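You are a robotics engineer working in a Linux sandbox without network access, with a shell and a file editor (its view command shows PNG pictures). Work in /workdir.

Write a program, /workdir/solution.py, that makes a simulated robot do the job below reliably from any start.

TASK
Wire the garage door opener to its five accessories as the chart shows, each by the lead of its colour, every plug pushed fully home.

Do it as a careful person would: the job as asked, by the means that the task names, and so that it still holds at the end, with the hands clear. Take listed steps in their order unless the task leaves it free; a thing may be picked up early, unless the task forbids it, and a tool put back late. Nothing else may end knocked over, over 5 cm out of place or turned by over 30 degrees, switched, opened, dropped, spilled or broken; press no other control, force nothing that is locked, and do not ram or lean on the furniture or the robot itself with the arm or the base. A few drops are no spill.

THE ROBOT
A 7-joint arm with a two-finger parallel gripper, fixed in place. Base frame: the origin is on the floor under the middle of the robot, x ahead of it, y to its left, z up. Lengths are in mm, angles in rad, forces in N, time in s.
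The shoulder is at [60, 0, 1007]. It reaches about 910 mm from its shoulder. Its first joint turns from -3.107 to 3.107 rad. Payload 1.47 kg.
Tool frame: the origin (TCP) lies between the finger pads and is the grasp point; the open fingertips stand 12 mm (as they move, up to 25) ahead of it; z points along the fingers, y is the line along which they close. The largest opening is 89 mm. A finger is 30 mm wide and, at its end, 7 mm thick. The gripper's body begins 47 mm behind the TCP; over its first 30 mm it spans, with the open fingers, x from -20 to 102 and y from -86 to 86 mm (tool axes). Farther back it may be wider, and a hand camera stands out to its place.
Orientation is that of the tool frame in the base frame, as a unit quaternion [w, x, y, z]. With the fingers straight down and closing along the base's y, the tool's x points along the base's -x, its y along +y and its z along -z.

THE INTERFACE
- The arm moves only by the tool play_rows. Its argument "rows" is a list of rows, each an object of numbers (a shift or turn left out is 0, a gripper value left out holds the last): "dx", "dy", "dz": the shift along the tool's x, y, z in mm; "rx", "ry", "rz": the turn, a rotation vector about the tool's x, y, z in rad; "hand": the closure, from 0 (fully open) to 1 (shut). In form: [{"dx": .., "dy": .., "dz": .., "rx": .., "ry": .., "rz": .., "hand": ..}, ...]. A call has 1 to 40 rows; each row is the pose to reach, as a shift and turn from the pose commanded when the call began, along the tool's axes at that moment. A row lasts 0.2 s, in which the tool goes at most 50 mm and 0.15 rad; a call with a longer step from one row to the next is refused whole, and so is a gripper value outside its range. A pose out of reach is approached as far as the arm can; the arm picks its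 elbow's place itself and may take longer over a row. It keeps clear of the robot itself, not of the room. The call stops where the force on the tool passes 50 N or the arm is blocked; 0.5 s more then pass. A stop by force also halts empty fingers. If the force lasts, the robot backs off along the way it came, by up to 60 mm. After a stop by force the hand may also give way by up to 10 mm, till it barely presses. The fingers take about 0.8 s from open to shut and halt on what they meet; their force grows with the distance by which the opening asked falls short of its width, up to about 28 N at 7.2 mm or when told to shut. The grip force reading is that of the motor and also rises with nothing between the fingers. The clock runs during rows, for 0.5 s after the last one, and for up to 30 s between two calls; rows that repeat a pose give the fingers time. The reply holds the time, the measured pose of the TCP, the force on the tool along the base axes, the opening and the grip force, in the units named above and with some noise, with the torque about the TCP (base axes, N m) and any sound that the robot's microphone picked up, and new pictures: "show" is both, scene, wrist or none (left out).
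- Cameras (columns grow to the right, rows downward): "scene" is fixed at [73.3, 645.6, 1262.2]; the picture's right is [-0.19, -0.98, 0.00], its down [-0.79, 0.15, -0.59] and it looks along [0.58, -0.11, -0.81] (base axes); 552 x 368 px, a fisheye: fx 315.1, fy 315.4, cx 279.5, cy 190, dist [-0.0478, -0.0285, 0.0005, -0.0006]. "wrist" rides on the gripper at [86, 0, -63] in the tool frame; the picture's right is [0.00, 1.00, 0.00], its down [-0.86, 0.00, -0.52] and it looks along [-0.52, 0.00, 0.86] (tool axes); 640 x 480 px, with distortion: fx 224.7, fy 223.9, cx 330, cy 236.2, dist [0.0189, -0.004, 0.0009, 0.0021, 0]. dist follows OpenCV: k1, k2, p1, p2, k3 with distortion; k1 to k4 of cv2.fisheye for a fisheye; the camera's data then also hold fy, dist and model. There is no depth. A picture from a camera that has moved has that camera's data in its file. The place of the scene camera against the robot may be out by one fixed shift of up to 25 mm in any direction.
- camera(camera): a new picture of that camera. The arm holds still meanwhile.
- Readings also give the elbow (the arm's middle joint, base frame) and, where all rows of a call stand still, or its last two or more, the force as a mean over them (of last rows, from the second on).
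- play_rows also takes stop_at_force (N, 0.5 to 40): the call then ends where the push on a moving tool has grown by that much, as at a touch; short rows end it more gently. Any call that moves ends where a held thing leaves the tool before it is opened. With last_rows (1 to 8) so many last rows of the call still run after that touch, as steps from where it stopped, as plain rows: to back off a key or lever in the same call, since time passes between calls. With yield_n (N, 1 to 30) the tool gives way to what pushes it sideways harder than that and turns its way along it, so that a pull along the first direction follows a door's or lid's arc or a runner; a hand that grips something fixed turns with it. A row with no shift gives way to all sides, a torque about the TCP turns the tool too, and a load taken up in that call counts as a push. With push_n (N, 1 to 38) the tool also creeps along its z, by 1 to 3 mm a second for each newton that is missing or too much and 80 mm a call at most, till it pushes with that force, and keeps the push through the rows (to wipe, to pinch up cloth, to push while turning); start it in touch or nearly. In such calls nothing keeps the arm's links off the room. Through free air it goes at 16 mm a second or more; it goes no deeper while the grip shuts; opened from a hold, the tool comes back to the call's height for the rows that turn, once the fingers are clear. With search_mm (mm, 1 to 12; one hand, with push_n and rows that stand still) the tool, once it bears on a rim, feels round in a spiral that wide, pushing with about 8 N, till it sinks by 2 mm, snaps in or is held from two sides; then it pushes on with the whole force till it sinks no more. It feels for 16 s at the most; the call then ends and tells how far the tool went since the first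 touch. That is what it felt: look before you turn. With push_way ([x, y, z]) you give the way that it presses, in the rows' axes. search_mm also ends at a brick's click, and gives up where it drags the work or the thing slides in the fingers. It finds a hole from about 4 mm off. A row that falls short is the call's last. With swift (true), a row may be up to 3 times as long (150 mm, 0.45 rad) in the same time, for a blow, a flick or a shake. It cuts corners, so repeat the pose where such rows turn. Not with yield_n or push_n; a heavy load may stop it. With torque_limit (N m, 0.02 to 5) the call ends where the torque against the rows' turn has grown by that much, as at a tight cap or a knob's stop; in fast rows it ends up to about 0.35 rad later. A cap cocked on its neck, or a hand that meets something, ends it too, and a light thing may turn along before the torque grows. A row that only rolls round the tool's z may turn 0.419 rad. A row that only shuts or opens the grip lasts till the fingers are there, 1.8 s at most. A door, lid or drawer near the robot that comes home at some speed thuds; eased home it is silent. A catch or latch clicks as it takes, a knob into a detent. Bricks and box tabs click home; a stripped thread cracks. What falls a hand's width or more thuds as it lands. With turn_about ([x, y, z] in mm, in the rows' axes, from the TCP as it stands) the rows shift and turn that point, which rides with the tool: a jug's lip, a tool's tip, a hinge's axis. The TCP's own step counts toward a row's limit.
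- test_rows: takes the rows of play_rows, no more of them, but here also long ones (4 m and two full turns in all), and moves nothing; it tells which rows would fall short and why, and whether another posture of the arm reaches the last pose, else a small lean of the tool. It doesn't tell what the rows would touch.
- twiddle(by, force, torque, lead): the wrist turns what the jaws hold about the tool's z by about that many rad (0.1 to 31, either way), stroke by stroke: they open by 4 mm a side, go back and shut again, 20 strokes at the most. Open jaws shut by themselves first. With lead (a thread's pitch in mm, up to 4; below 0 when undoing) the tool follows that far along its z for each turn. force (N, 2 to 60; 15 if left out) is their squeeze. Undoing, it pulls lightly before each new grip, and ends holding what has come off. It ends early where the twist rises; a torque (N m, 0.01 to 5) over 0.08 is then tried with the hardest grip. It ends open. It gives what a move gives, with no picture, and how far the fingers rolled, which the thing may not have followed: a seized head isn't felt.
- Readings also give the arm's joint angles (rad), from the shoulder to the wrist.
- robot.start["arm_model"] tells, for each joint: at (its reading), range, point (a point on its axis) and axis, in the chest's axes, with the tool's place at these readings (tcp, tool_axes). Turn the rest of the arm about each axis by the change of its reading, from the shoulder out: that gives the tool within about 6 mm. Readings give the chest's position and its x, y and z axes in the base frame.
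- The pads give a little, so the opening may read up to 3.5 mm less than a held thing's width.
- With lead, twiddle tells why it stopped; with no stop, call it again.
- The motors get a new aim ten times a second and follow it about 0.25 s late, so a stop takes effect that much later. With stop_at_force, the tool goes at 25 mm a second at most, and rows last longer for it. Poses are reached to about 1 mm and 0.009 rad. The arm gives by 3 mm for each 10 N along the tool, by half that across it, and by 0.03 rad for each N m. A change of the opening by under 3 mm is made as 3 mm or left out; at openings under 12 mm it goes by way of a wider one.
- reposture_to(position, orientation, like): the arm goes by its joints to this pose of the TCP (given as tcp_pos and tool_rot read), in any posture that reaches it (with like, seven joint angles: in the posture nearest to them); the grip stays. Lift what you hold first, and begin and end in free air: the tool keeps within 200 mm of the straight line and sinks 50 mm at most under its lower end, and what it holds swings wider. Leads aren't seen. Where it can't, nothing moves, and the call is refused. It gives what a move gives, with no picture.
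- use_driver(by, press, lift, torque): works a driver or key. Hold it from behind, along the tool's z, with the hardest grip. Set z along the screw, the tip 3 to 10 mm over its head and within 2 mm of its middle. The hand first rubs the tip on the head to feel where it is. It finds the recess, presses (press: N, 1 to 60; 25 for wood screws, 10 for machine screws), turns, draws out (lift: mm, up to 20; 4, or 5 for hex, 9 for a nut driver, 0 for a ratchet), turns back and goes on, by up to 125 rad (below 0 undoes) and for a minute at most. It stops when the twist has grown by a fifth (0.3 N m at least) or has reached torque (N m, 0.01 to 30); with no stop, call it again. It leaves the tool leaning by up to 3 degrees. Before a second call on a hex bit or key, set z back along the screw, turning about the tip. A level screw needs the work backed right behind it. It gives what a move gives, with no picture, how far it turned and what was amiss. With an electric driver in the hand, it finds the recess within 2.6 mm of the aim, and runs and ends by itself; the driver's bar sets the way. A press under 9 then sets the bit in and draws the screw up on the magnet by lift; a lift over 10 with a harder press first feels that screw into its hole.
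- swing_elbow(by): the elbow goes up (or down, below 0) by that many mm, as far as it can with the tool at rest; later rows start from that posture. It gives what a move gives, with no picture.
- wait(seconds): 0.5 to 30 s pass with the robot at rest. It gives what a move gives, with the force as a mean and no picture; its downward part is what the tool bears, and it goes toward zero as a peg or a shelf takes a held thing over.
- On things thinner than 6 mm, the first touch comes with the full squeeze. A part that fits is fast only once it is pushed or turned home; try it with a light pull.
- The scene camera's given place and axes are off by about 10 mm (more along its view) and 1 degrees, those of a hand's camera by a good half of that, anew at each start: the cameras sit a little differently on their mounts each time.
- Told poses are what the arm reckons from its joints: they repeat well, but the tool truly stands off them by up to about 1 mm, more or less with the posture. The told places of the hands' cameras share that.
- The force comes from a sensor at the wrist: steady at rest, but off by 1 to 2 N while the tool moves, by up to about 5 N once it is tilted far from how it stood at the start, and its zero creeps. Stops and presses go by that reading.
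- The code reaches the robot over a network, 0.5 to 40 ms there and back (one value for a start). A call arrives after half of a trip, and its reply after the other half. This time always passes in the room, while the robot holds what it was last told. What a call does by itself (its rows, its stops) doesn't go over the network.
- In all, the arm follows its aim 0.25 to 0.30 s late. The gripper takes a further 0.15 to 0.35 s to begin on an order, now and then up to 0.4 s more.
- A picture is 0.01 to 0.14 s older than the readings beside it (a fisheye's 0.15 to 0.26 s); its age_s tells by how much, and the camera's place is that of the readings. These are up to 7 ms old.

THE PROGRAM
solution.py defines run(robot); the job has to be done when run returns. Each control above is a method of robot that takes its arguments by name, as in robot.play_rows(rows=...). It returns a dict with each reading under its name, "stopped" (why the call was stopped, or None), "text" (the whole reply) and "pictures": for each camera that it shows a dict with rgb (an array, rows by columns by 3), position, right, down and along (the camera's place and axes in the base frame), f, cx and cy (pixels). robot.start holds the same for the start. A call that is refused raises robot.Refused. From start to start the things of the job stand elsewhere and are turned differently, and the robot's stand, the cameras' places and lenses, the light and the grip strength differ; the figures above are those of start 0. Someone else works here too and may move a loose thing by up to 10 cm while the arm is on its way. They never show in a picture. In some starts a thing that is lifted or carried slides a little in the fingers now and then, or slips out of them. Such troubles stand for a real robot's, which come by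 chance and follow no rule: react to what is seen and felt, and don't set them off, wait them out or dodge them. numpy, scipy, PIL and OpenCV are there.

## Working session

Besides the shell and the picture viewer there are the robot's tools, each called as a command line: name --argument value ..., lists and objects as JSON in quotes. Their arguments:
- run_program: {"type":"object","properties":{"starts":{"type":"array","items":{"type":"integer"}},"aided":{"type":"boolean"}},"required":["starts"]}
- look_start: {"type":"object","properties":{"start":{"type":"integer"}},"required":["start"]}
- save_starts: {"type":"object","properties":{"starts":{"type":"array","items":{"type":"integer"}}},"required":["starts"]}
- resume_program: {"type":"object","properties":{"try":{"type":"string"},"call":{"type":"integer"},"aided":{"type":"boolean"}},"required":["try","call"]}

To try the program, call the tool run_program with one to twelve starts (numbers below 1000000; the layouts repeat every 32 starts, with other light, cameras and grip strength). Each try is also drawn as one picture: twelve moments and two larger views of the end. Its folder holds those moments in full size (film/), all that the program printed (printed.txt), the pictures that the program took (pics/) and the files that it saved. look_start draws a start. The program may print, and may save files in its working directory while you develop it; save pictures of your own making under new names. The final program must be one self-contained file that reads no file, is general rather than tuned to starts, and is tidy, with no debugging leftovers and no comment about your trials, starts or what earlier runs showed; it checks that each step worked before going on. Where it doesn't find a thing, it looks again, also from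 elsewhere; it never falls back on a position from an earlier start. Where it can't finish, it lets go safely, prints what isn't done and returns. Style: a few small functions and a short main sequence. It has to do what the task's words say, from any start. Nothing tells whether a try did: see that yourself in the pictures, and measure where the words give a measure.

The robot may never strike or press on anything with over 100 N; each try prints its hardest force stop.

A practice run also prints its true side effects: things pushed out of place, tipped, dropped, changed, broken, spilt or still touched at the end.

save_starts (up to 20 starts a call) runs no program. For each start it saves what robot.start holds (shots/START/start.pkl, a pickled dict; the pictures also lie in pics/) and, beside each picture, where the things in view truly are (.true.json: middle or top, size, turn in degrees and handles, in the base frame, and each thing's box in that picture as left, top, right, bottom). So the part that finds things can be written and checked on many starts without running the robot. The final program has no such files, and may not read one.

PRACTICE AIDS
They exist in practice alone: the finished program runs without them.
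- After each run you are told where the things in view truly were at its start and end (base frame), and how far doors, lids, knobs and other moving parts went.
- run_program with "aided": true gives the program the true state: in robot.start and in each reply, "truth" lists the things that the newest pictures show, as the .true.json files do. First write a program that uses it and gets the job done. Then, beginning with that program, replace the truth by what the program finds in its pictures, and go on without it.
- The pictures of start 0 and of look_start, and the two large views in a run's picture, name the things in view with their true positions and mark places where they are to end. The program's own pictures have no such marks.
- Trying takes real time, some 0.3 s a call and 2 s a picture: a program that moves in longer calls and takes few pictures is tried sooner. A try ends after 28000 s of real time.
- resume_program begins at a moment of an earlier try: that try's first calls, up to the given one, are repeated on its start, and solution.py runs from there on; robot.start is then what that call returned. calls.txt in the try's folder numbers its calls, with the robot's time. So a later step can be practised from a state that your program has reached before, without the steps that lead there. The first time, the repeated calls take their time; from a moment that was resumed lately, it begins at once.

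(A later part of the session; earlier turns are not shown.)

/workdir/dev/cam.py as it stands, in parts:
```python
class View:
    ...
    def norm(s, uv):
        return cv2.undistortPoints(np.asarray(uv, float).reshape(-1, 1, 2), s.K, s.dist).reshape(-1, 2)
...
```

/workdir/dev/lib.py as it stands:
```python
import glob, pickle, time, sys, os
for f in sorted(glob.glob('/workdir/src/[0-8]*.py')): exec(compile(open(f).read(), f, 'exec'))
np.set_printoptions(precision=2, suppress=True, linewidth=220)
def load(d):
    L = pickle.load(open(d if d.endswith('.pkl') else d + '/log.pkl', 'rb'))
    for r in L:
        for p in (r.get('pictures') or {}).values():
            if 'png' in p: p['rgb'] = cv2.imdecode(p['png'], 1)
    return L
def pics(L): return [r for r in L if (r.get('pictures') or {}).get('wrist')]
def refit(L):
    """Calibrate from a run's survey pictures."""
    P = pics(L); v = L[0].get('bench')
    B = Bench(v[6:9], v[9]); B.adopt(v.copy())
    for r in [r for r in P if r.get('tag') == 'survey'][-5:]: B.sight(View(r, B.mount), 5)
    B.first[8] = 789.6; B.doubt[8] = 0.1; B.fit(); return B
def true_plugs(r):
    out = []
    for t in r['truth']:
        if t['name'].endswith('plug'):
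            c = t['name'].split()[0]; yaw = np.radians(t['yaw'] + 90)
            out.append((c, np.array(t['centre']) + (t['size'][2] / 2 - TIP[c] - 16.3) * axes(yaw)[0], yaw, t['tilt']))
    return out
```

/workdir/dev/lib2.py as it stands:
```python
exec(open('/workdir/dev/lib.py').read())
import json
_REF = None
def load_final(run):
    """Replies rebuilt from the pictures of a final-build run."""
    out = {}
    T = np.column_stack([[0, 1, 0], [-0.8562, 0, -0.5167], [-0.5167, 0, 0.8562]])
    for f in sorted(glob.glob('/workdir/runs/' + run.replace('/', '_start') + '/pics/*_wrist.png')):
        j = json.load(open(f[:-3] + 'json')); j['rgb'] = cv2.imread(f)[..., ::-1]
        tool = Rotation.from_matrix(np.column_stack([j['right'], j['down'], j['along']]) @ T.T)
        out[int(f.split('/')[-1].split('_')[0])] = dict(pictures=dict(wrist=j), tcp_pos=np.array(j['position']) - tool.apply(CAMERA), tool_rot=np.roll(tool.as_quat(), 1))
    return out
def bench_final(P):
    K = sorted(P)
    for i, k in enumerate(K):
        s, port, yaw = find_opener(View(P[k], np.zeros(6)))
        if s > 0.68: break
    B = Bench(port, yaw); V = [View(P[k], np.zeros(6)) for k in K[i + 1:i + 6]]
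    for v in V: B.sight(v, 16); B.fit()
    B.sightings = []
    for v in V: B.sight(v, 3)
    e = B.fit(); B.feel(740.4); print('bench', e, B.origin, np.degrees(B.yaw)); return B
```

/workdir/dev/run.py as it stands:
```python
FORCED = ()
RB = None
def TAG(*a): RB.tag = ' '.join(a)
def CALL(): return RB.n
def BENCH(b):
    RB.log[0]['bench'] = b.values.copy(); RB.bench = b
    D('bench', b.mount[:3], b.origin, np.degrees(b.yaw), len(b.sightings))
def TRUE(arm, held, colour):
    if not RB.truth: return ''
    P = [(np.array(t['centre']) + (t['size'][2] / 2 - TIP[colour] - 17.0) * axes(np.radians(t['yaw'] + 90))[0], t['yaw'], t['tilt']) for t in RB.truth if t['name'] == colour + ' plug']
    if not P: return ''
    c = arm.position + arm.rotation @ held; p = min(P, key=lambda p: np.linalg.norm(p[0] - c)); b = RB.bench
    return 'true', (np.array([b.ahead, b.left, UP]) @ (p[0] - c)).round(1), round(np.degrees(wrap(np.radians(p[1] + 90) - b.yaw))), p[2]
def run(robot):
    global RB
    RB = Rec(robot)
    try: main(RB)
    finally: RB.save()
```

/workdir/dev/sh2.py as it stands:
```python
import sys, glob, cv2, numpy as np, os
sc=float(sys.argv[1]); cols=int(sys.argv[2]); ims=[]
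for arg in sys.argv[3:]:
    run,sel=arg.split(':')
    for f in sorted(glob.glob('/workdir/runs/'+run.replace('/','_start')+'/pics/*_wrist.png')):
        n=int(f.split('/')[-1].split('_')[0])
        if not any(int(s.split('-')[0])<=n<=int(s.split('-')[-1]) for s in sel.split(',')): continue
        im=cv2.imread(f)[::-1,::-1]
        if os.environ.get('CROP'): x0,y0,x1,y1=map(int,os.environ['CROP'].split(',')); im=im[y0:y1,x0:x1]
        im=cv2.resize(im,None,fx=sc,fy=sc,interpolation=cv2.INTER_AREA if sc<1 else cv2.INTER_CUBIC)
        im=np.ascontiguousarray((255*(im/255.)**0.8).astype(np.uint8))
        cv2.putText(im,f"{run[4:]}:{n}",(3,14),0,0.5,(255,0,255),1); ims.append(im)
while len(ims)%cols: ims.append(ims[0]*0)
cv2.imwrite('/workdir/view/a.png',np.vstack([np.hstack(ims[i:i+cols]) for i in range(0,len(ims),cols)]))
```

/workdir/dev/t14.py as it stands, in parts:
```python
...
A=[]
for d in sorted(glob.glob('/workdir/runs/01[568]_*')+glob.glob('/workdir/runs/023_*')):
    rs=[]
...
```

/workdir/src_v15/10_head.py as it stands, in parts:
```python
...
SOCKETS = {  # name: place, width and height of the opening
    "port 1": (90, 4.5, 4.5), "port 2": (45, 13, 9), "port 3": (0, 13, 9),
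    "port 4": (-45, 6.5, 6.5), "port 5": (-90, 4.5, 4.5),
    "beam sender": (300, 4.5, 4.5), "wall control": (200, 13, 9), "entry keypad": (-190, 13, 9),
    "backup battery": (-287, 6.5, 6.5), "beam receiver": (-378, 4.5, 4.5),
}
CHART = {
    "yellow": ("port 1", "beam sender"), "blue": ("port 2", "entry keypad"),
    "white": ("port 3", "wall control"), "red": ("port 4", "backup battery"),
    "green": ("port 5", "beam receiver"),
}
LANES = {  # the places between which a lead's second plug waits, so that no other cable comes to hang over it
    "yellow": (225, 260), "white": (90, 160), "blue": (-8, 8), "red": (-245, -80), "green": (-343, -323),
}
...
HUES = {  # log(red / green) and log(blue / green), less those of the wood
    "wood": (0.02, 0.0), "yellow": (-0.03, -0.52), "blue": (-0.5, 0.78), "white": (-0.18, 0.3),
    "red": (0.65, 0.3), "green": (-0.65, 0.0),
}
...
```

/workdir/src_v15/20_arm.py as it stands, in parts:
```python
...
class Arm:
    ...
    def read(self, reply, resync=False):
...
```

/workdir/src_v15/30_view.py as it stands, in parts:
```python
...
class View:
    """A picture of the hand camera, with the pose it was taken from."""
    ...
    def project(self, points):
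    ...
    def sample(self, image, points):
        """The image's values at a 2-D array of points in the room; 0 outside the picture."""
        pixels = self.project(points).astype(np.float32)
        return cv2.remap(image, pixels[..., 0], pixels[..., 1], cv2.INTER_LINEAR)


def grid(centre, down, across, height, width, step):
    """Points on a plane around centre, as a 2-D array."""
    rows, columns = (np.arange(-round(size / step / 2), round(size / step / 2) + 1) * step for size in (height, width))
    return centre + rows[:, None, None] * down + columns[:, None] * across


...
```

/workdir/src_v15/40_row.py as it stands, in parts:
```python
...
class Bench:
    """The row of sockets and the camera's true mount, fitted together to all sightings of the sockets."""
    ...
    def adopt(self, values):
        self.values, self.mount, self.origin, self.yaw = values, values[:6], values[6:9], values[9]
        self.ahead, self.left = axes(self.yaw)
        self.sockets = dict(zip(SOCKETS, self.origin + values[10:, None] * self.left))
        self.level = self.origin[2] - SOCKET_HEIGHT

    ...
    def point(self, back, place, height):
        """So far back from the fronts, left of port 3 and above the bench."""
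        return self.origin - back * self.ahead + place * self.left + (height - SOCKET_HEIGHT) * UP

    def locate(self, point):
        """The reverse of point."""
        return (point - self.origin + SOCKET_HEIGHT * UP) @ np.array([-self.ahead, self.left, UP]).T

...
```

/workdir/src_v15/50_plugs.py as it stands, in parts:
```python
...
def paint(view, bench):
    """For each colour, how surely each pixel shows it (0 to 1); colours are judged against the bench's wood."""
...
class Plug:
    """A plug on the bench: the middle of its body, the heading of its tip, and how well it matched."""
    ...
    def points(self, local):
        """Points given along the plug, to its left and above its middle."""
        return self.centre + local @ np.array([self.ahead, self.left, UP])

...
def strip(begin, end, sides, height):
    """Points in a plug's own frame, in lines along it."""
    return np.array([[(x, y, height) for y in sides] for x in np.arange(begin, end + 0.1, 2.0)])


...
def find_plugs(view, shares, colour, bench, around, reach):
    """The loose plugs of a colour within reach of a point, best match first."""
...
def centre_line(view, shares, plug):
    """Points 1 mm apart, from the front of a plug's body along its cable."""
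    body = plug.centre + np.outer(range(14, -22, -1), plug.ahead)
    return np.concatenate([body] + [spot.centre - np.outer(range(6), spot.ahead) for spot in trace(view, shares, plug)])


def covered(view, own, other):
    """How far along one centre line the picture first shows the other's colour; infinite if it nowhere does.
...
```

View /workdir/view/b.png

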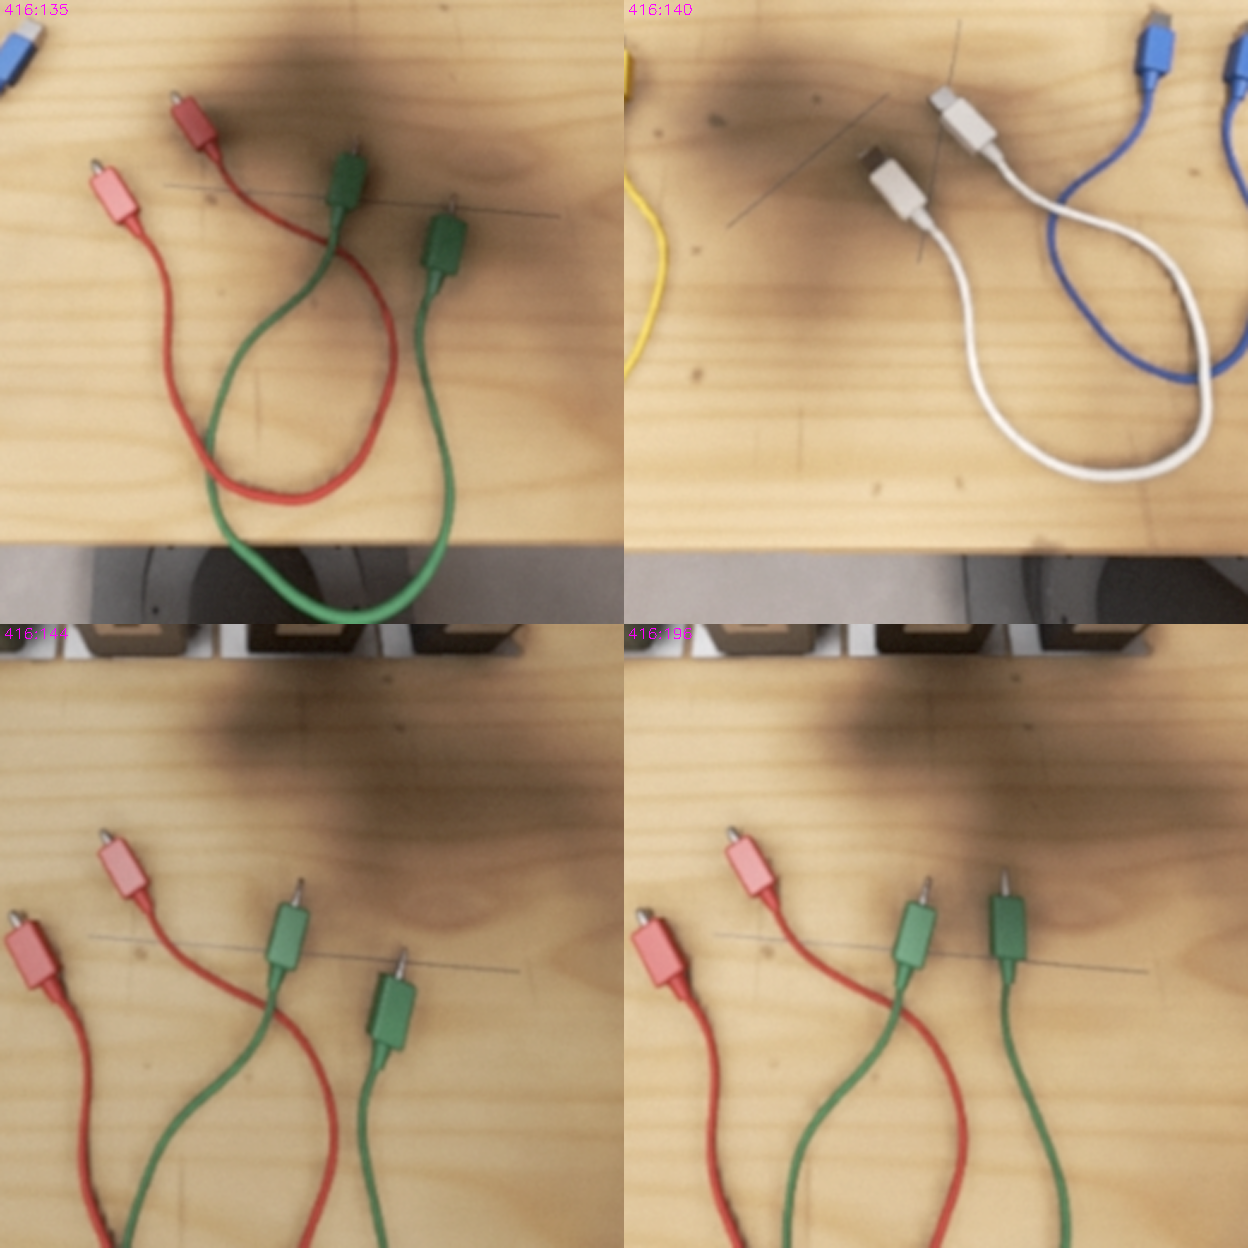

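View /workdir/view/a.png

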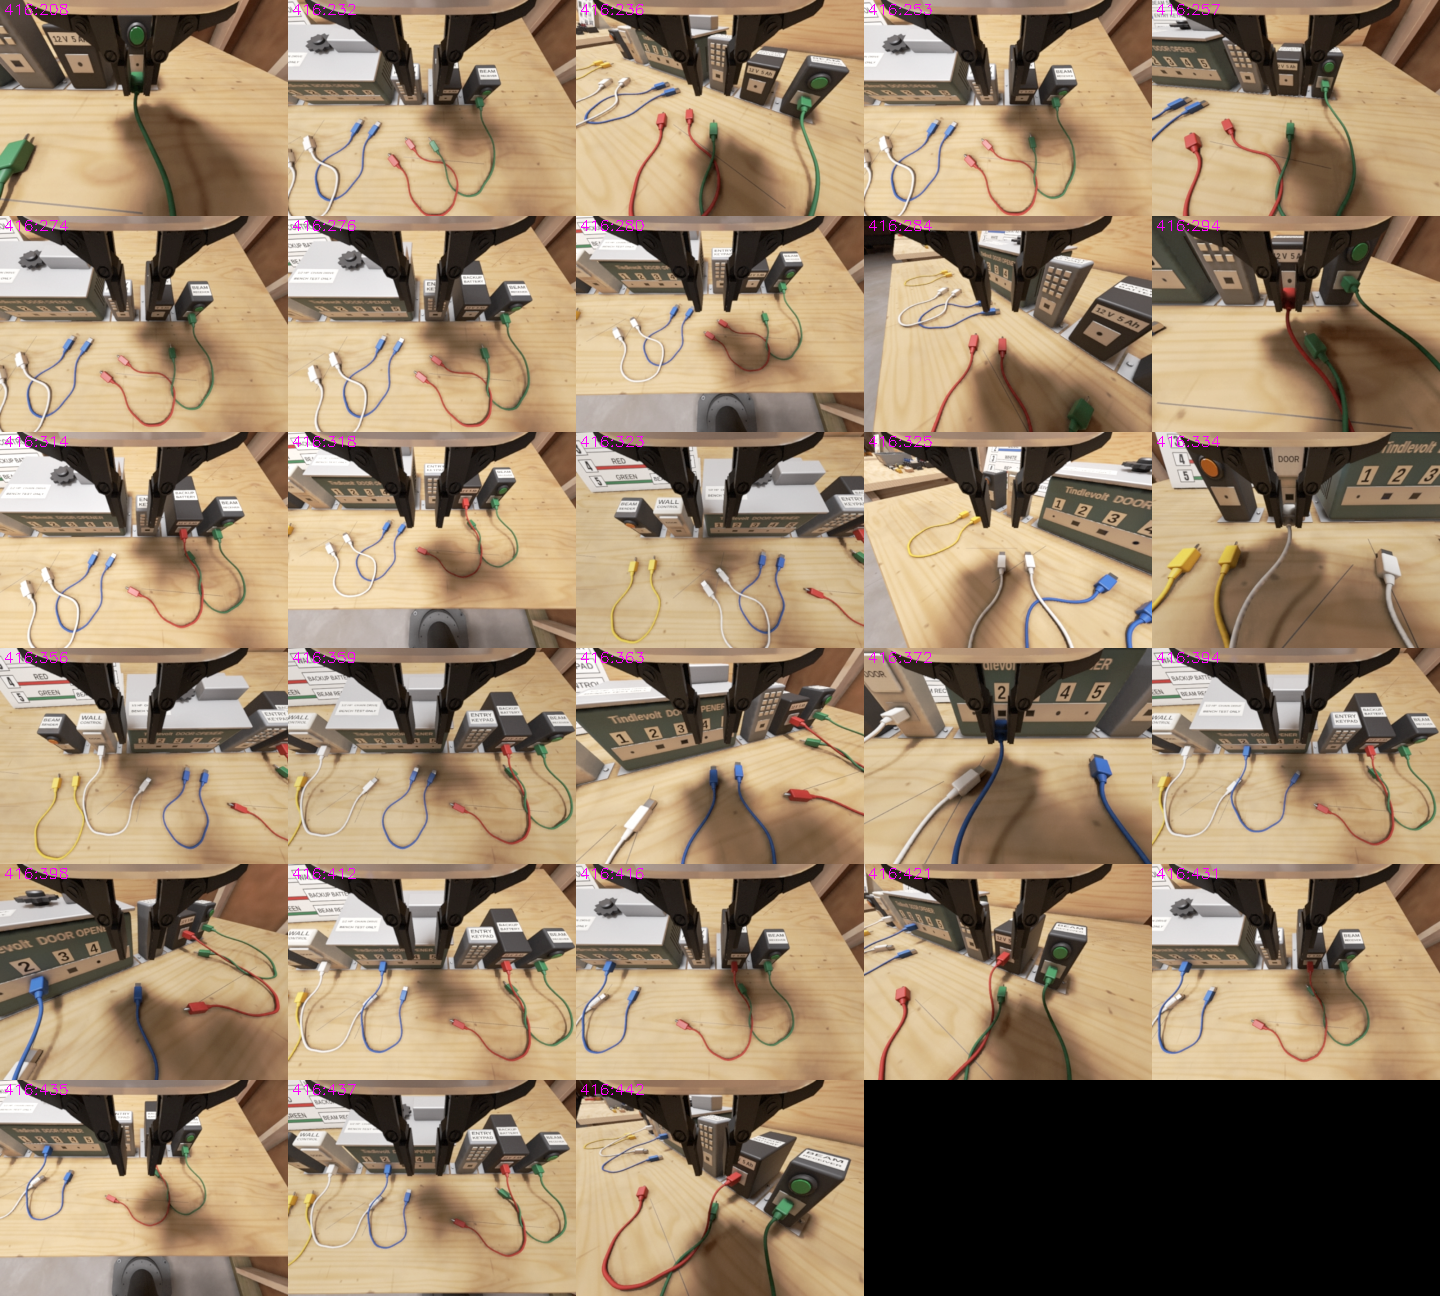

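```bash
cd /workdir && cat dev/mkres2.py; echo ----; cat dev/t9.py; echo ---; cat runs/026_start416/pics/135_wrist.json | head -c 900
```

```text
# usage: mkres2.py run 'body of main'   (for runs of the final build)
import sys,pickle,re,numpy as np
exec(open('/workdir/dev/lib2.py').read())
B=bench_final(load_final(sys.argv[1]))
L=pickle.load(open('/workdir/runs/018_start151/log.pkl','rb'))
S={'arm_model':{a:np.array(b).tolist() for a,b in L[0]['arm_model'].items()}}
s=open('/workdir/dev/run.py').read()
s+=f'''
def main(robot):
    robot.start = dict(robot.start, **{S!r}); arm = Arm(robot); v = np.array({B.values.tolist()!r})
    bench = Bench(v[6:9], v[9]); bench.adopt(v); BENCH(bench)
    print('fk error', arm.kinematics.forward(arm.joints)[0] - arm.position)
'''+''.join('    '+l+'\n' for l in sys.argv[2].split('\n'))
open('/workdir/dev/run_res.py','w').write(s)
----
exec(open('/workdir/dev/lib.py').read())
for d in sorted(glob.glob('/workdir/runs/01[568]_*'), key=lambda d:int(d.split('start')[1])%32):
    L=load(d); v=L[0]['bench']; B=Bench(v[6:9],v[9]); B.adopt(v); B.level=740.4; B.origin=np.r_[B.origin[:2],790.4]
    P=[r for r in pics(L) if 'call' in r and 'tcp_pos' in r]; out=[]
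    for colours in zip(LANES,list(LANES)[1:]):
        place=np.mean([SOCKETS[n][0] for c in colours for n in CHART[c]])
        r=next((r for r in P if abs(B.locate(np.array(r['tcp_pos']))[2]-220)<4 and abs(B.locate(np.array(r['tcp_pos']))[1]-place)<12 and abs(B.locate(np.array(r['tcp_pos']))[0]-120)<25),None)
        if r is None: out.append('?'); continue
        view=View(r,B.mount); sight=view,paint(view,B)
        seen=[find_plugs(*sight,c,B,B.point(150,place,0),260)[:2] for c in colours]
        leads=[sorted([p for p in ps if p.score>0.5],key=lambda p:side*p.centre@B.left) for ps,side in zip(seen,(1,-1))]
        if min(map(len,leads))<2: out.append('few'); continue
        lines=[centre_line(*sight,l[0]) for l in leads]
        a,b=covered(view,*lines),covered(view,*lines[::-1])
        if a is not None or b is not None: out.append(f'{colours[0]} under at {a} / {colours[1]} under at {b}')
    n=int(d.split('start')[1]); print(n%32,n,' | '.join(out),flush=True)
---
{"position": [386.0, 50.9, 1035.2], "right": [-0.0009, 1.0, 0.0028], "down": [0.9252, -0.0003, 0.3794], "along": [0.3794, 0.0029, -0.9252], "f": 224.7, "cx": 330.0, "cy": 236.2, "fy": 223.9, "dist": [0.0189, -0.004, 0.0009, 0.0021, 0], "model": "radial", "age_s": 0.089}
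```

```bash
cd /workdir && cat dev/lib2.py; cat dev/mk.sh; cat dev/lib.py | head -40
```

```text
exec(open('/workdir/dev/lib.py').read())
import json
_REF = None
def load_final(run):
    """Replies rebuilt from the pictures of a final-build run."""
    out = {}
    T = np.column_stack([[0, 1, 0], [-0.8562, 0, -0.5167], [-0.5167, 0, 0.8562]])
    for f in sorted(glob.glob('/workdir/runs/' + run.replace('/', '_start') + '/pics/*_wrist.png')):
        j = json.load(open(f[:-3] + 'json')); j['rgb'] = cv2.imread(f)[..., ::-1]
        tool = Rotation.from_matrix(np.column_stack([j['right'], j['down'], j['along']]) @ T.T)
        out[int(f.split('/')[-1].split('_')[0])] = dict(pictures=dict(wrist=j), tcp_pos=np.array(j['position']) - tool.apply(CAMERA), tool_rot=np.roll(tool.as_quat(), 1))
    return out
def bench_final(P):
    K = sorted(P)
    for i, k in enumerate(K):
        s, port, yaw = find_opener(View(P[k], np.zeros(6)))
        if s > 0.68: break
    B = Bench(port, yaw); V = [View(P[k], np.zeros(6)) for k in K[i + 1:i + 6]]
    for v in V: B.sight(v, 16); B.fit()
    B.sightings = []
    for v in V: B.sight(v, 3)
    e = B.fit(); B.feel(740.4); print('bench', e, B.origin, np.degrees(B.yaw)); return B
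#!/bin/bash
cd /workdir && cat src/[0-8]*.py dev/devhead.py $1 > solution.py && python3 -m py_compile solution.py && date
import glob, pickle, time, sys, os
for f in sorted(glob.glob('/workdir/src/[0-8]*.py')): exec(compile(open(f).read(), f, 'exec'))
np.set_printoptions(precision=2, suppress=True, linewidth=220)
def load(d):
    L = pickle.load(open(d if d.endswith('.pkl') else d + '/log.pkl', 'rb'))
    for r in L:
        for p in (r.get('pictures') or {}).values():
            if 'png' in p: p['rgb'] = cv2.imdecode(p['png'], 1)
    return L
def pics(L): return [r for r in L if (r.get('pictures') or {}).get('wrist')]
def refit(L):
    """Calibrate from a run's survey pictures."""
    P = pics(L); v = L[0].get('bench')
    B = Bench(v[6:9], v[9]); B.adopt(v.copy())
    for r in [r for r in P if r.get('tag') == 'survey'][-5:]: B.sight(View(r, B.mount), 5)
    B.first[8] = 789.6; B.doubt[8] = 0.1; B.fit(); return B
def true_plugs(r):
    out = []
    for t in r['truth']:
        if t['name'].endswith('plug'):
            c = t['name'].split()[0]; yaw = np.radians(t['yaw'] + 90)
            out.append((c, np.array(t['centre']) + (t['size'][2] / 2 - TIP[c] - 16.3) * axes(yaw)[0], yaw, t['tilt']))
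    return out
```

```bash
cd /workdir && cat > dev/t10.py <<'E'
exec(open('/workdir/dev/lib2.py').read())
P=load_final('026/416'); B=bench_final(P)
view=View(P[135],B.mount); sight=view,paint(view,B); colours=('red','green')
place=np.mean([SOCKETS[n][0] for c in colours for n in CHART[c]])
seen=[find_plugs(*sight,c,B,B.point(150,place,0),260) for c in colours]
for ps in seen: print([(B.locate(p.centre)[:2].round(),round(np.degrees(p.yaw)),round(p.score,2)) for p in ps])
leads=[sorted([p for p in ps[:2] if p.score>0.5],key=lambda p:side*p.centre@B.left) for ps,side in zip(seen,(1,-1))]
lines=[centre_line(*sight,l[0]) for l in leads]
print([len(l) for l in lines], covered(view,*lines),covered(view,*lines[::-1]))
im=cv2.resize(view.rgb[...,::-1].astype(np.uint8),None,fx=4,fy=4,interpolation=cv2.INTER_CUBIC)
for l,c in zip(lines,((255,0,255),(255,255,0))):
    for p in view.project(l[::3]): cv2.circle(im,tuple(((p+.5)*4).astype(int).tolist()),1,c,-1)
im=im[::-1,::-1][880:,880:1920]; cv2.imwrite('/workdir/view/a.png',im)
E
python3 dev/t10.py
```

```text
bench 0.05696641385100065 [582.48 250.76 790.4 ] -0.019559278737973102
[(array([ 119., -190.]), 34, np.float64(0.96)), (array([ 157., -151.]), 36, np.float64(0.29)), (array([ 150., -269.]), -17, np.float64(0.07)), (array([ 180., -315.]), -23, np.float64(-0.02))]
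[(array([ 180., -315.]), -22, np.float64(0.94)), (array([ 150., -270.]), -18, np.float64(0.9)), (array([ 119., -190.]), 34, np.float64(-0.02))]
[306, 306] 110 159
```

View /workdir/view/a.png

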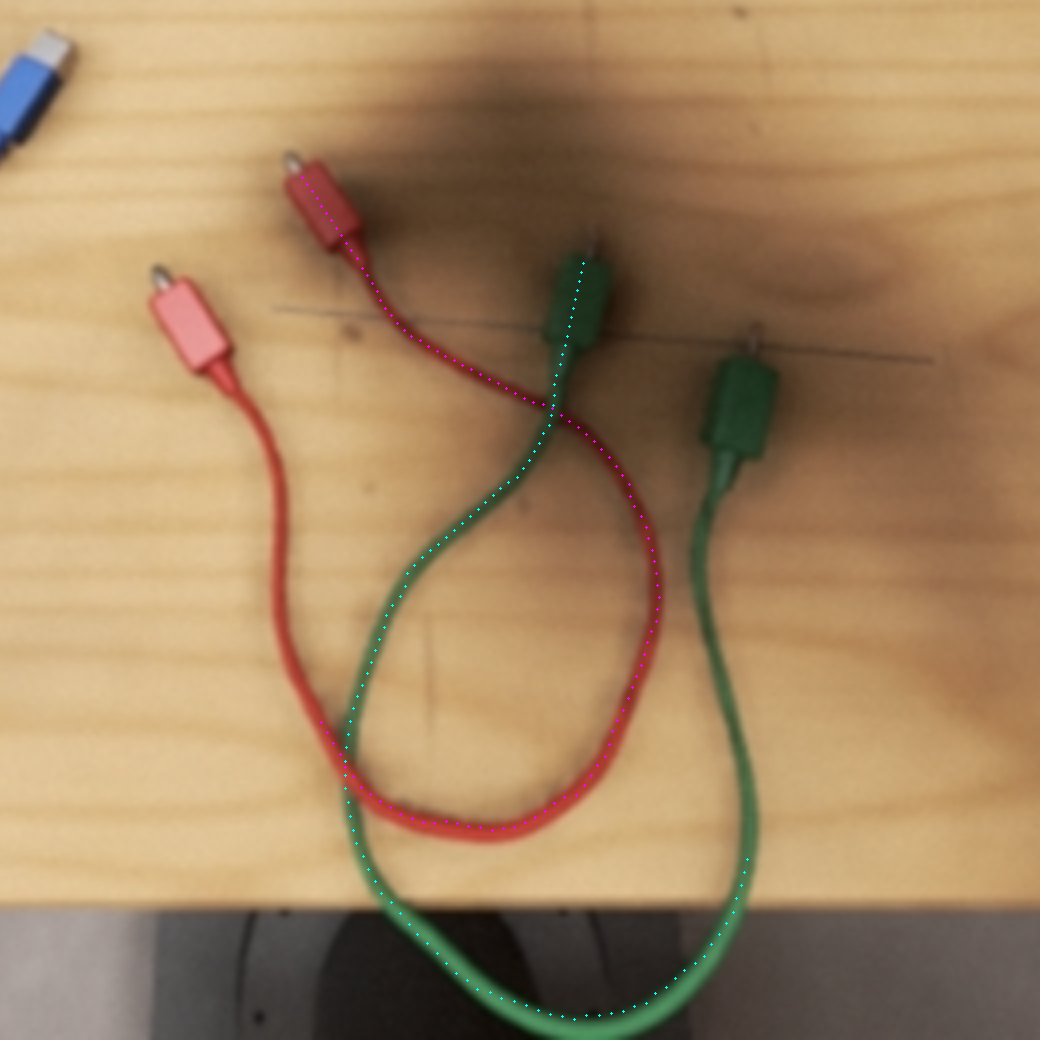

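```bash
cd /workdir && python3 dev/sh2.py 0.42 6 026/416:457-681
```

```text
(no output)
```

View /workdir/view/a.png

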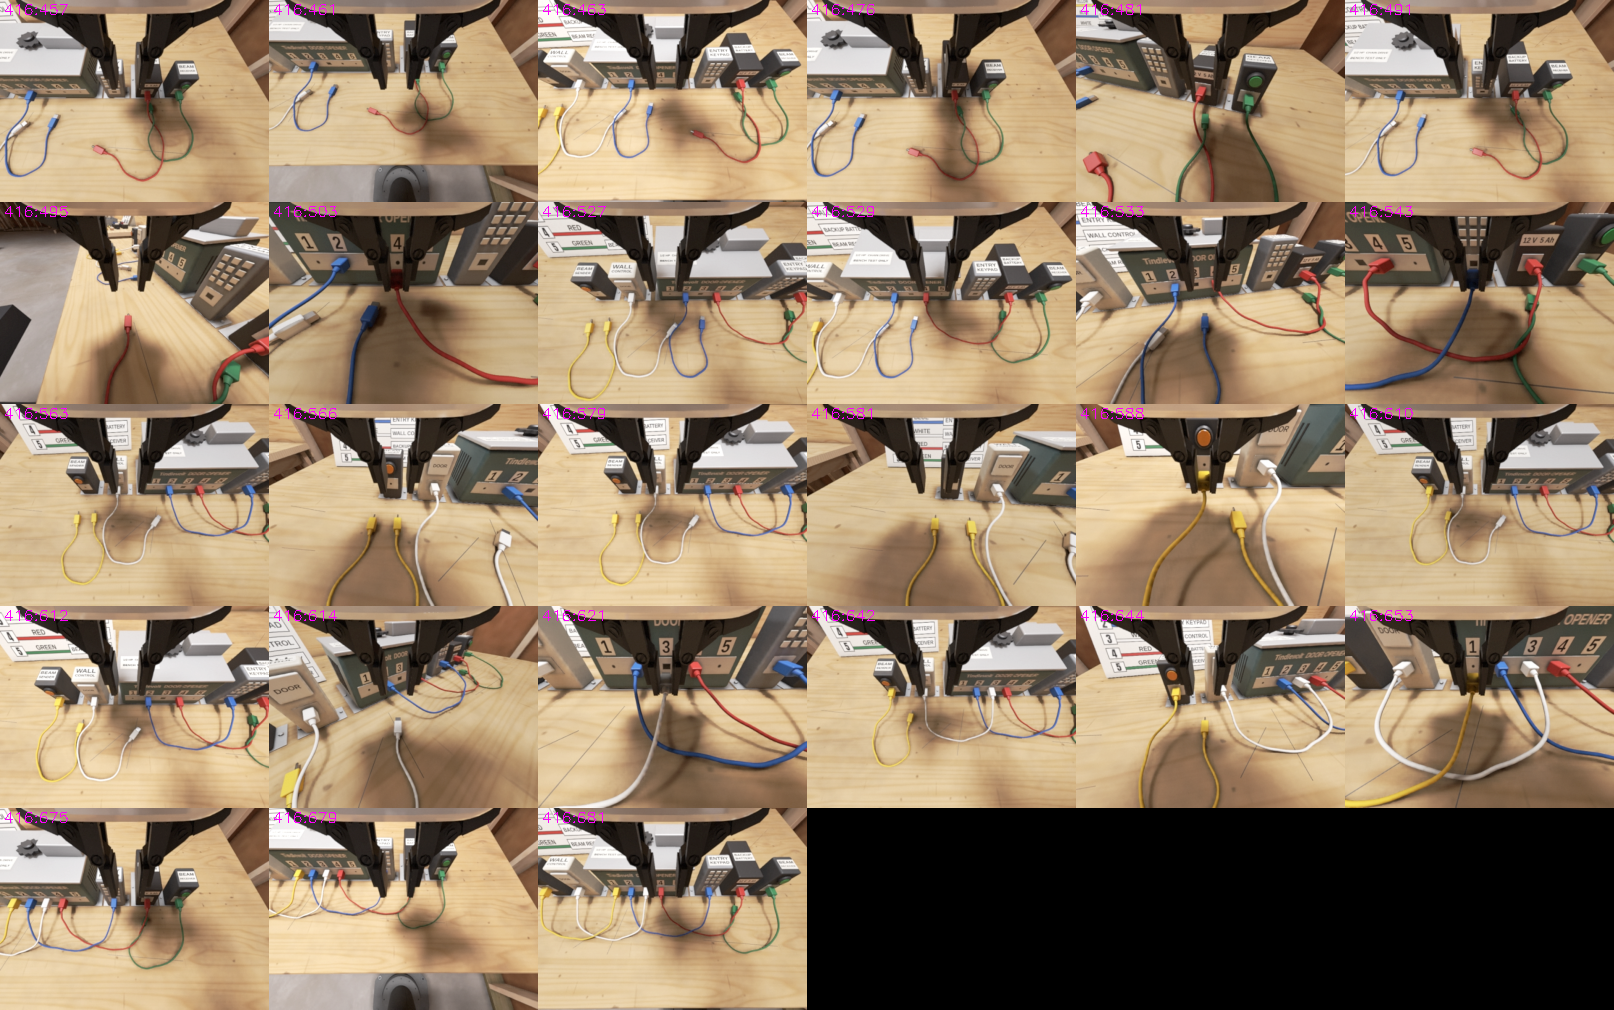

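```bash
cd /workdir && python3 dev/sh2.py 0.42 6 026/416:685-862
```

```text
(no output)
```

View /workdir/view/a.png

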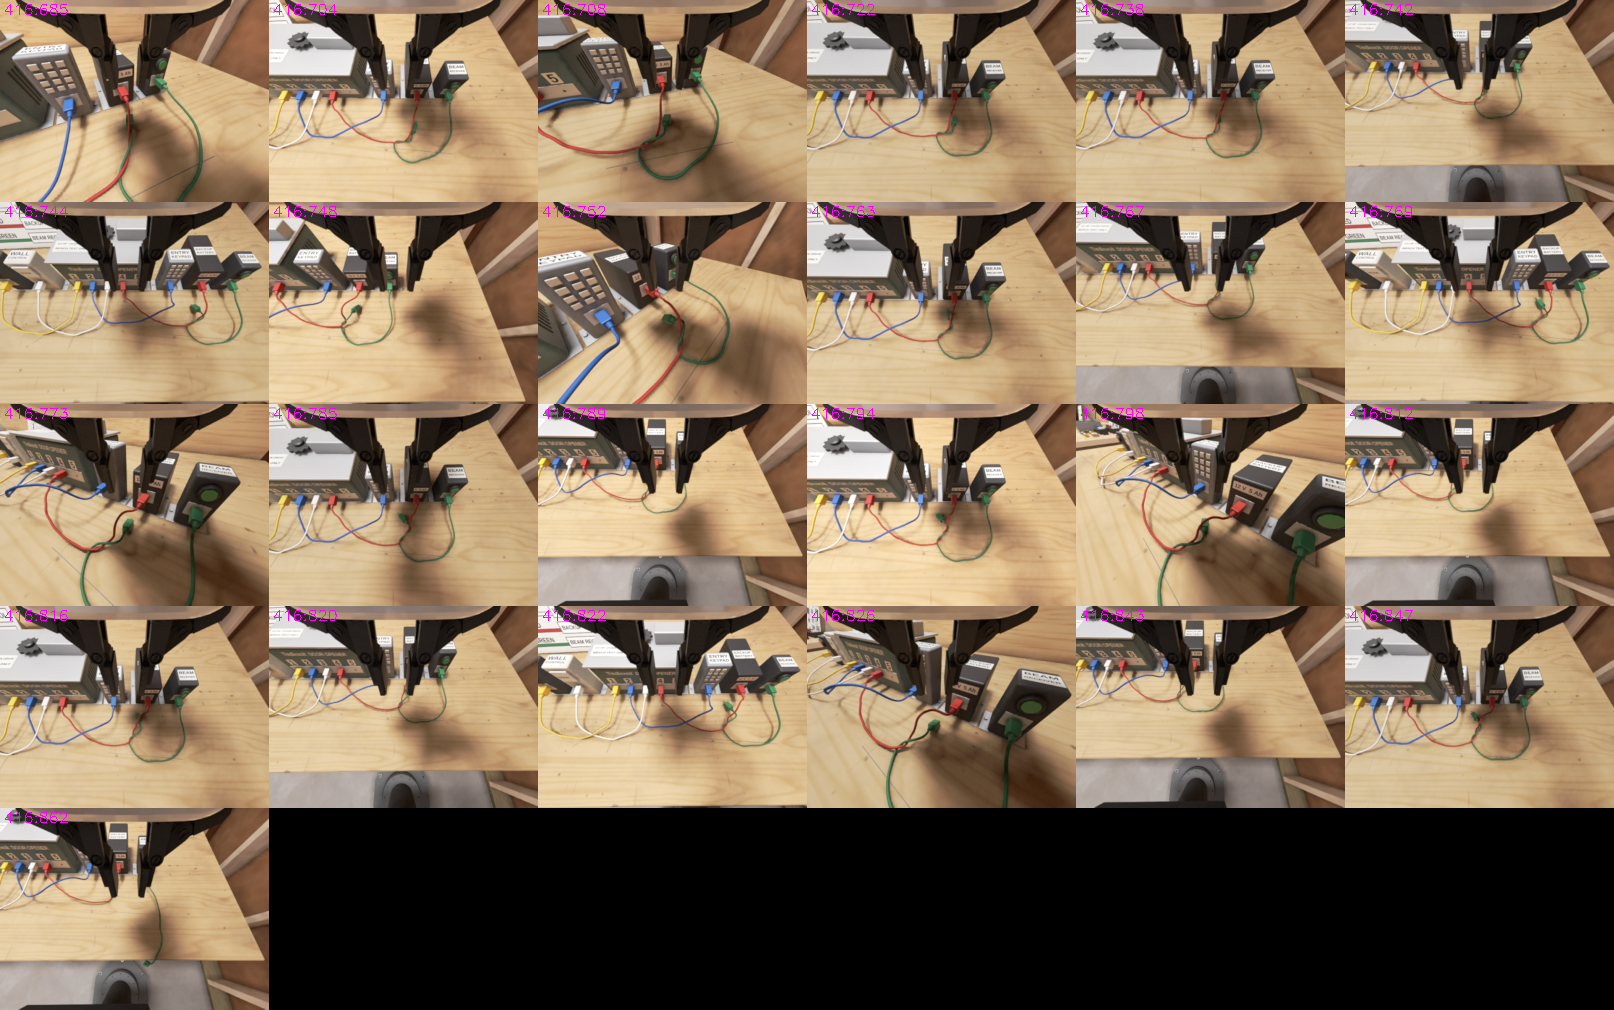

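```bash
cd /workdir && ls runs | sed 's/_start.*//' | sort | uniq -c | tr '\n' ' '; nproc; free -g | head -2; cat > dev/cross_cache.py <<'E'
exec(open('/workdir/dev/lib2.py').read())
from multiprocessing import Pool
def job(d):
    name=os.path.basename(d); out=f'/workdir/dev/cc/{name}.pkl'
    if os.path.exists(out): return
    try:
        if os.path.exists(d+'/log.pkl'):
            L=load(d); v=L[0]['bench']; B=Bench(v[6:9],v[9]); v=v.copy(); v[8]=790.4; B.adopt(v)
            P=[r for r in pics(L) if 'call' in r and 'tcp_pos' in r]
        else:
            F=load_final(name.replace('_start','/')); B=bench_final(F); P=[F[k] for k in sorted(F)]
        res={}
        for colours in zip(LANES,list(LANES)[1:]):
            place=np.mean([SOCKETS[n][0] for c in colours for n in CHART[c]])
            r=next((r for r in P if abs(B.locate(np.array(r['tcp_pos']))[2]-220)<4 and abs(B.locate(np.array(r['tcp_pos']))[1]-place)<12 and abs(B.locate(np.array(r['tcp_pos']))[0]-120)<25),None)
            if r is not None:
                w={k:x for k,x in r['pictures']['wrist'].items() if k!='png'}
                res[colours]=dict(pictures=dict(wrist=w),tcp_pos=r['tcp_pos'],tool_rot=r['tool_rot'])
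        pickle.dump((B.values,res),open(out,'wb'))
    except Exception as e: print(name,'err',repr(e)[:80])
os.makedirs('/workdir/dev/cc',exist_ok=True)
with Pool(4) as p: p.map(job,sorted(glob.glob('/workdir/runs/01[5689]_*')+glob.glob('/workdir/runs/02[0356]_*')),1)
E
OMP_NUM_THREADS=1 timeout 560 python3 dev/cross_cache.py 2>&1 | grep -v '^bench' | head; ls dev/cc | wc -l
```

```text
      1 002       1 004       1 005       2 006       8 007       4 008       8 009       8 010      12 011      12 012      12 013      12 014      12 015      12 016       1 017      12 018      12 019      12 020       1 021       1 022      12 023       1 024      12 025      12 026 2
               total        used        free      shared  buff/cache   available
Mem:               3           0           3           0           0           3
96
```

```bash
cd /workdir && cat > dev/cross_eval.py <<'E'
exec(open('/workdir/dev/lib.py').read())
if len(sys.argv)>1: exec(open(sys.argv[1]).read())
from multiprocessing import Pool
def job(f):
    v,res=pickle.load(open(f,'rb')); B=Bench(v[6:9],v[9]); B.adopt(v); out=[]
    for colours in zip(LANES,list(LANES)[1:]):
        if colours not in res: out.append('?'); continue
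        place=np.mean([SOCKETS[n][0] for c in colours for n in CHART[c]])
        view=View(res[colours],B.mount); sight=view,paint(view,B)
        seen=[find_plugs(*sight,c,B,B.point(150,place,0),260)[:2] for c in colours]
        leads=[sorted([p for p in ps if p.score>0.5],key=lambda p:side*p.centre@B.left) for ps,side in zip(seen,(1,-1))]
        low=min([p.score for ps in seen for p in ps]+[0]*any(len(ps)<2 for ps in seen))
        if min(map(len,leads))<2: out.append(f'FEW{[len(l) for l in leads]}({low:.2f})'); continue
        lines=[centre_line(*sight,l[0]) for l in leads]
        a,b=covered(view,*lines),covered(view,*lines[::-1])
        out.append(('-' if a==np.inf else str(a))+'/'+('-' if b==np.inf else str(b))+(f'({low:.2f})' if low<0.7 else ''))
    return out
F=sorted(glob.glob('/workdir/dev/cc/*.pkl'),key=lambda d:int(d.split('start')[1][:-4])%32)
with Pool(2) as p: R=p.map(job,F,1)
for f,o in zip(F,R):
    n=int(f.split('start')[1][:-4]); print(f'{n%32:2d} {n:3d}',' '.join(f'{x:19s}' for x in o).rstrip())
E
time OMP_NUM_THREADS=1 python3 dev/cross_eval.py > dev/cross0.txt; cat dev/cross0.txt | sed 's/  */ /g'
```

```text
 0 128 -/- 103/193 -/- 109/158(0.64)
 0 416 -/- 105/195 -/- FEW[1, 2](0.29)
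 0 224 -/- 105/194 -/- 109/159(0.65)
 1 129 -/- 91/198 -/- 92/196
 1 161 -/- 91/197 -/- 92/195
 1 225 -/- 91/196 -/- 91/195
 1 417 -/- 91/198 -/- 91/196
 2 418 -/- -/- 91/- -/-
 2 226 -/- -/- 91/- -/-
 2 130 -/- -/- 92/- -/-
 3 419 -/- -/- -/98 -/-
 3 227 -/- -/- -/98 -/-
 3 131 -/- -/- -/99 -/-
 4 420 -/- -/- -/- -/-
 4 228 -/- -/- -/- -/-
 4 132 -/- -/- -/- -/-
 5 229 -/- -/- 97/172 -/-
 5 133 -/- -/- 97/170 -/-
 5 421 -/- -/- 97/171 -/-
 6 422 -/- 172/81 -/- -/-
 6 134 -/- 171/81 -/- -/-
 6 230 -/- 169/84 -/- -/-
 7 135 -/- -/- -/- -/-
 7 423 -/- -/- -/- -/-
 7 231 -/- -/- -/- -/-
 8 424 -/- FEW[2, 1](0.37) -/- -/-
 8 136 -/-(0.63) FEW[2, 1](0.36) -/- -/-
 8 200 -/- FEW[2, 1](0.46) -/- -/-
 9 201 -/- -/- -/- -/-
 9 425 -/- -/- -/- -/-
 9 137 -/- -/- -/- -/-
10 138 ? ? ? ?
10 202 -/- -/- 108/140 -/-
10 426 -/- -/- 107/141 -/-
11 203 -/- -/- 194/89 -/-
11 139 -/- -/- 192/89 -/-
11 427 -/- -/- 193/90 -/-
12 236 128/78 -/- 103/- -/-
12 204 128/150 -/- 103/- -/-
12 140 127/150 -/- 104/- -/-
13 141 77/- -/- -/- -/-
13 205 76/- -/- -/- -/-
14 206 -/239 -/- -/- -/-
14 142 -/241 -/- -/- -/-
15 367 -/- -/- -/- -/-
15 207 -/- 304/- -/- -/-
15 239 -/- 305/- -/- -/-
15 271 -/- 305/- -/- -/-
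15 335 -/- -/- -/- -/-
15 303 -/- -/- -/- -/-
15 175 -/- -/- -/- -/-
15 143 -/- 302/- -/- -/-
16 240 177/112 -/- 101/164 -/-(0.56)
16 208 177/110 -/- 101/162 FEW[1, 2](0.49)
16 144 179/112 -/- 102/162 -/-(0.65)
17 209 -/- 89/- -/- -/-
17 177 -/- 89/- -/- -/-
17 241 -/- 87/- -/- -/-
17 145 -/- 90/- -/- -/-
18 210 -/- -/- -/- 104/-
18 146 -/- -/- -/- 104/-
19 211 85/- -/- 226/- -/-
19 179 85/- -/- 227/- -/-
19 147 85/- -/- 226/- -/-
20 148 151/- -/- -/100 -/-
20 212 152/- -/- -/101 -/-
21 213 -/- -/- -/- 116/-
21 149 -/- -/- -/- 115/-
22 214 -/- 86/- -/- -/-
22 150 -/- 85/- -/- -/-
23 247 -/66 -/- -/- -/-
23 215 -/66 -/- -/- -/-
23 215 -/62 -/- -/- -/-
23 279 -/66 -/- -/- -/-
23 151 -/66 -/- -/- -/-
23 311 -/63 -/- -/- -/-
24 216 -/- -/- -/- -/-
24 152 -/- -/- -/- -/-
25 217 -/- -/- -/- -/-
25 153 -/- -/- -/- -/-
26 218 -/179 -/- -/- 68/225
26 154 -/181 -/- -/- 67/225
27 219 50/- -/97 -/- -/-
27 219 48/- -/97 -/- -/-
27 155 50/- -/97 -/- -/-
28 156 101/157 -/- -/- -/-
28 252 102/158 -/- -/- -/-
28 220 102/157 -/- -/- -/-
29 221 -/- -/- -/-(0.54) FEW[1, 2](0.37)
29 253 -/- -/- -/-(0.58) FEW[1, 2](0.46)
29 157 -/- -/- -/-(0.62) FEW[1, 2](0.45)
30 158 -/- -/133 -/- -/-
30 222 -/- -/133 -/- -/-
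31 159 86/206 -/- 96/- -/-
31 223 86/206 -/- 96/- -/-
31 255 86/205 -/- 94/- -/-
real	1m1.815s
user	1m51.519s
sys	0m1.442s
```

```bash
cd /workdir && cat > dev/t11.py <<'E'
exec(open('/workdir/dev/lib.py').read())
# hue and brightness of the top of true plugs, over aided runs
from multiprocessing import Pool
def job(d):
    L=load(d); v=L[0]['bench'].copy(); B=Bench(v[6:9],v[9]); v[8]=790.4; B.adopt(v); out=[]
    for r in pics(L)[6::2]:
        if 'truth' not in r or 'tcp_pos' not in r: continue
        if B.locate(np.array(r['tcp_pos']))[2]<200: continue
        view=View(r,B.mount)
        light=np.log(cv2.GaussianBlur(view.rgb,(0,0),0.7)+4)
        spots=grid(B.point(130,B.locate(view.position)[1],0),B.ahead,B.left,220,400,4)
        wood=view.sample(light,spots).reshape(-1,3); light-=np.median(wood[wood[:,1]>0],0)
        for c,p,yaw,tilt in true_plugs(r):
            if abs(p[2]-747.5)>1.5 or np.linalg.norm((p-view.position)[:2])>260 or B.locate(p)[0]<90: continue
            pl=Plug(c,p,yaw); s=np.median(view.sample(light,pl.points(strip(-6,6,(-2,0,2),7.5))).reshape(-1,3),0)
            if s[1]!=0: out.append((c,s[0]-s[1],s[2]-s[1],s[1]))
    return out
with Pool(2) as p: R=sum(p.map(job,sorted(glob.glob('/workdir/runs/01[568]_*')+glob.glob('/workdir/runs/023_*')),1),[])
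pickle.dump(R,open('/workdir/dev/hues.pkl','wb'))
im=np.full((900,1000,3),40,np.uint8)
col=dict(yellow=(0,255,255),blue=(255,120,0),white=(255,255,255),red=(0,0,255),green=(0,200,0))
f=lambda a,b:(int(500+a*350),int(480-b*350))
for c,a,b,l in R: cv2.circle(im,f(a,b),1,col[c],-1)
for k,(a,b) in HUES.items(): cv2.circle(im,f(a,b),7,(255,0,255),2); cv2.putText(im,k,f(a+.03,b),0,.5,(255,0,255))
for x in np.arange(-1.2,1.3,.2): cv2.putText(im,f'{x:.1f}',(f(x,0)[0]-10,890),0,.4,(200,200,200)); cv2.putText(im,f'{x:.1f}',(2,f(0,x)[1]),0,.4,(200,200,200))
cv2.imwrite('/workdir/view/a.png',im); print(len(R))
E
time OMP_NUM_THREADS=1 python3 dev/t11.py
```

```text
1694
real	0m21.741s
user	0m34.362s
sys	0m3.294s
```

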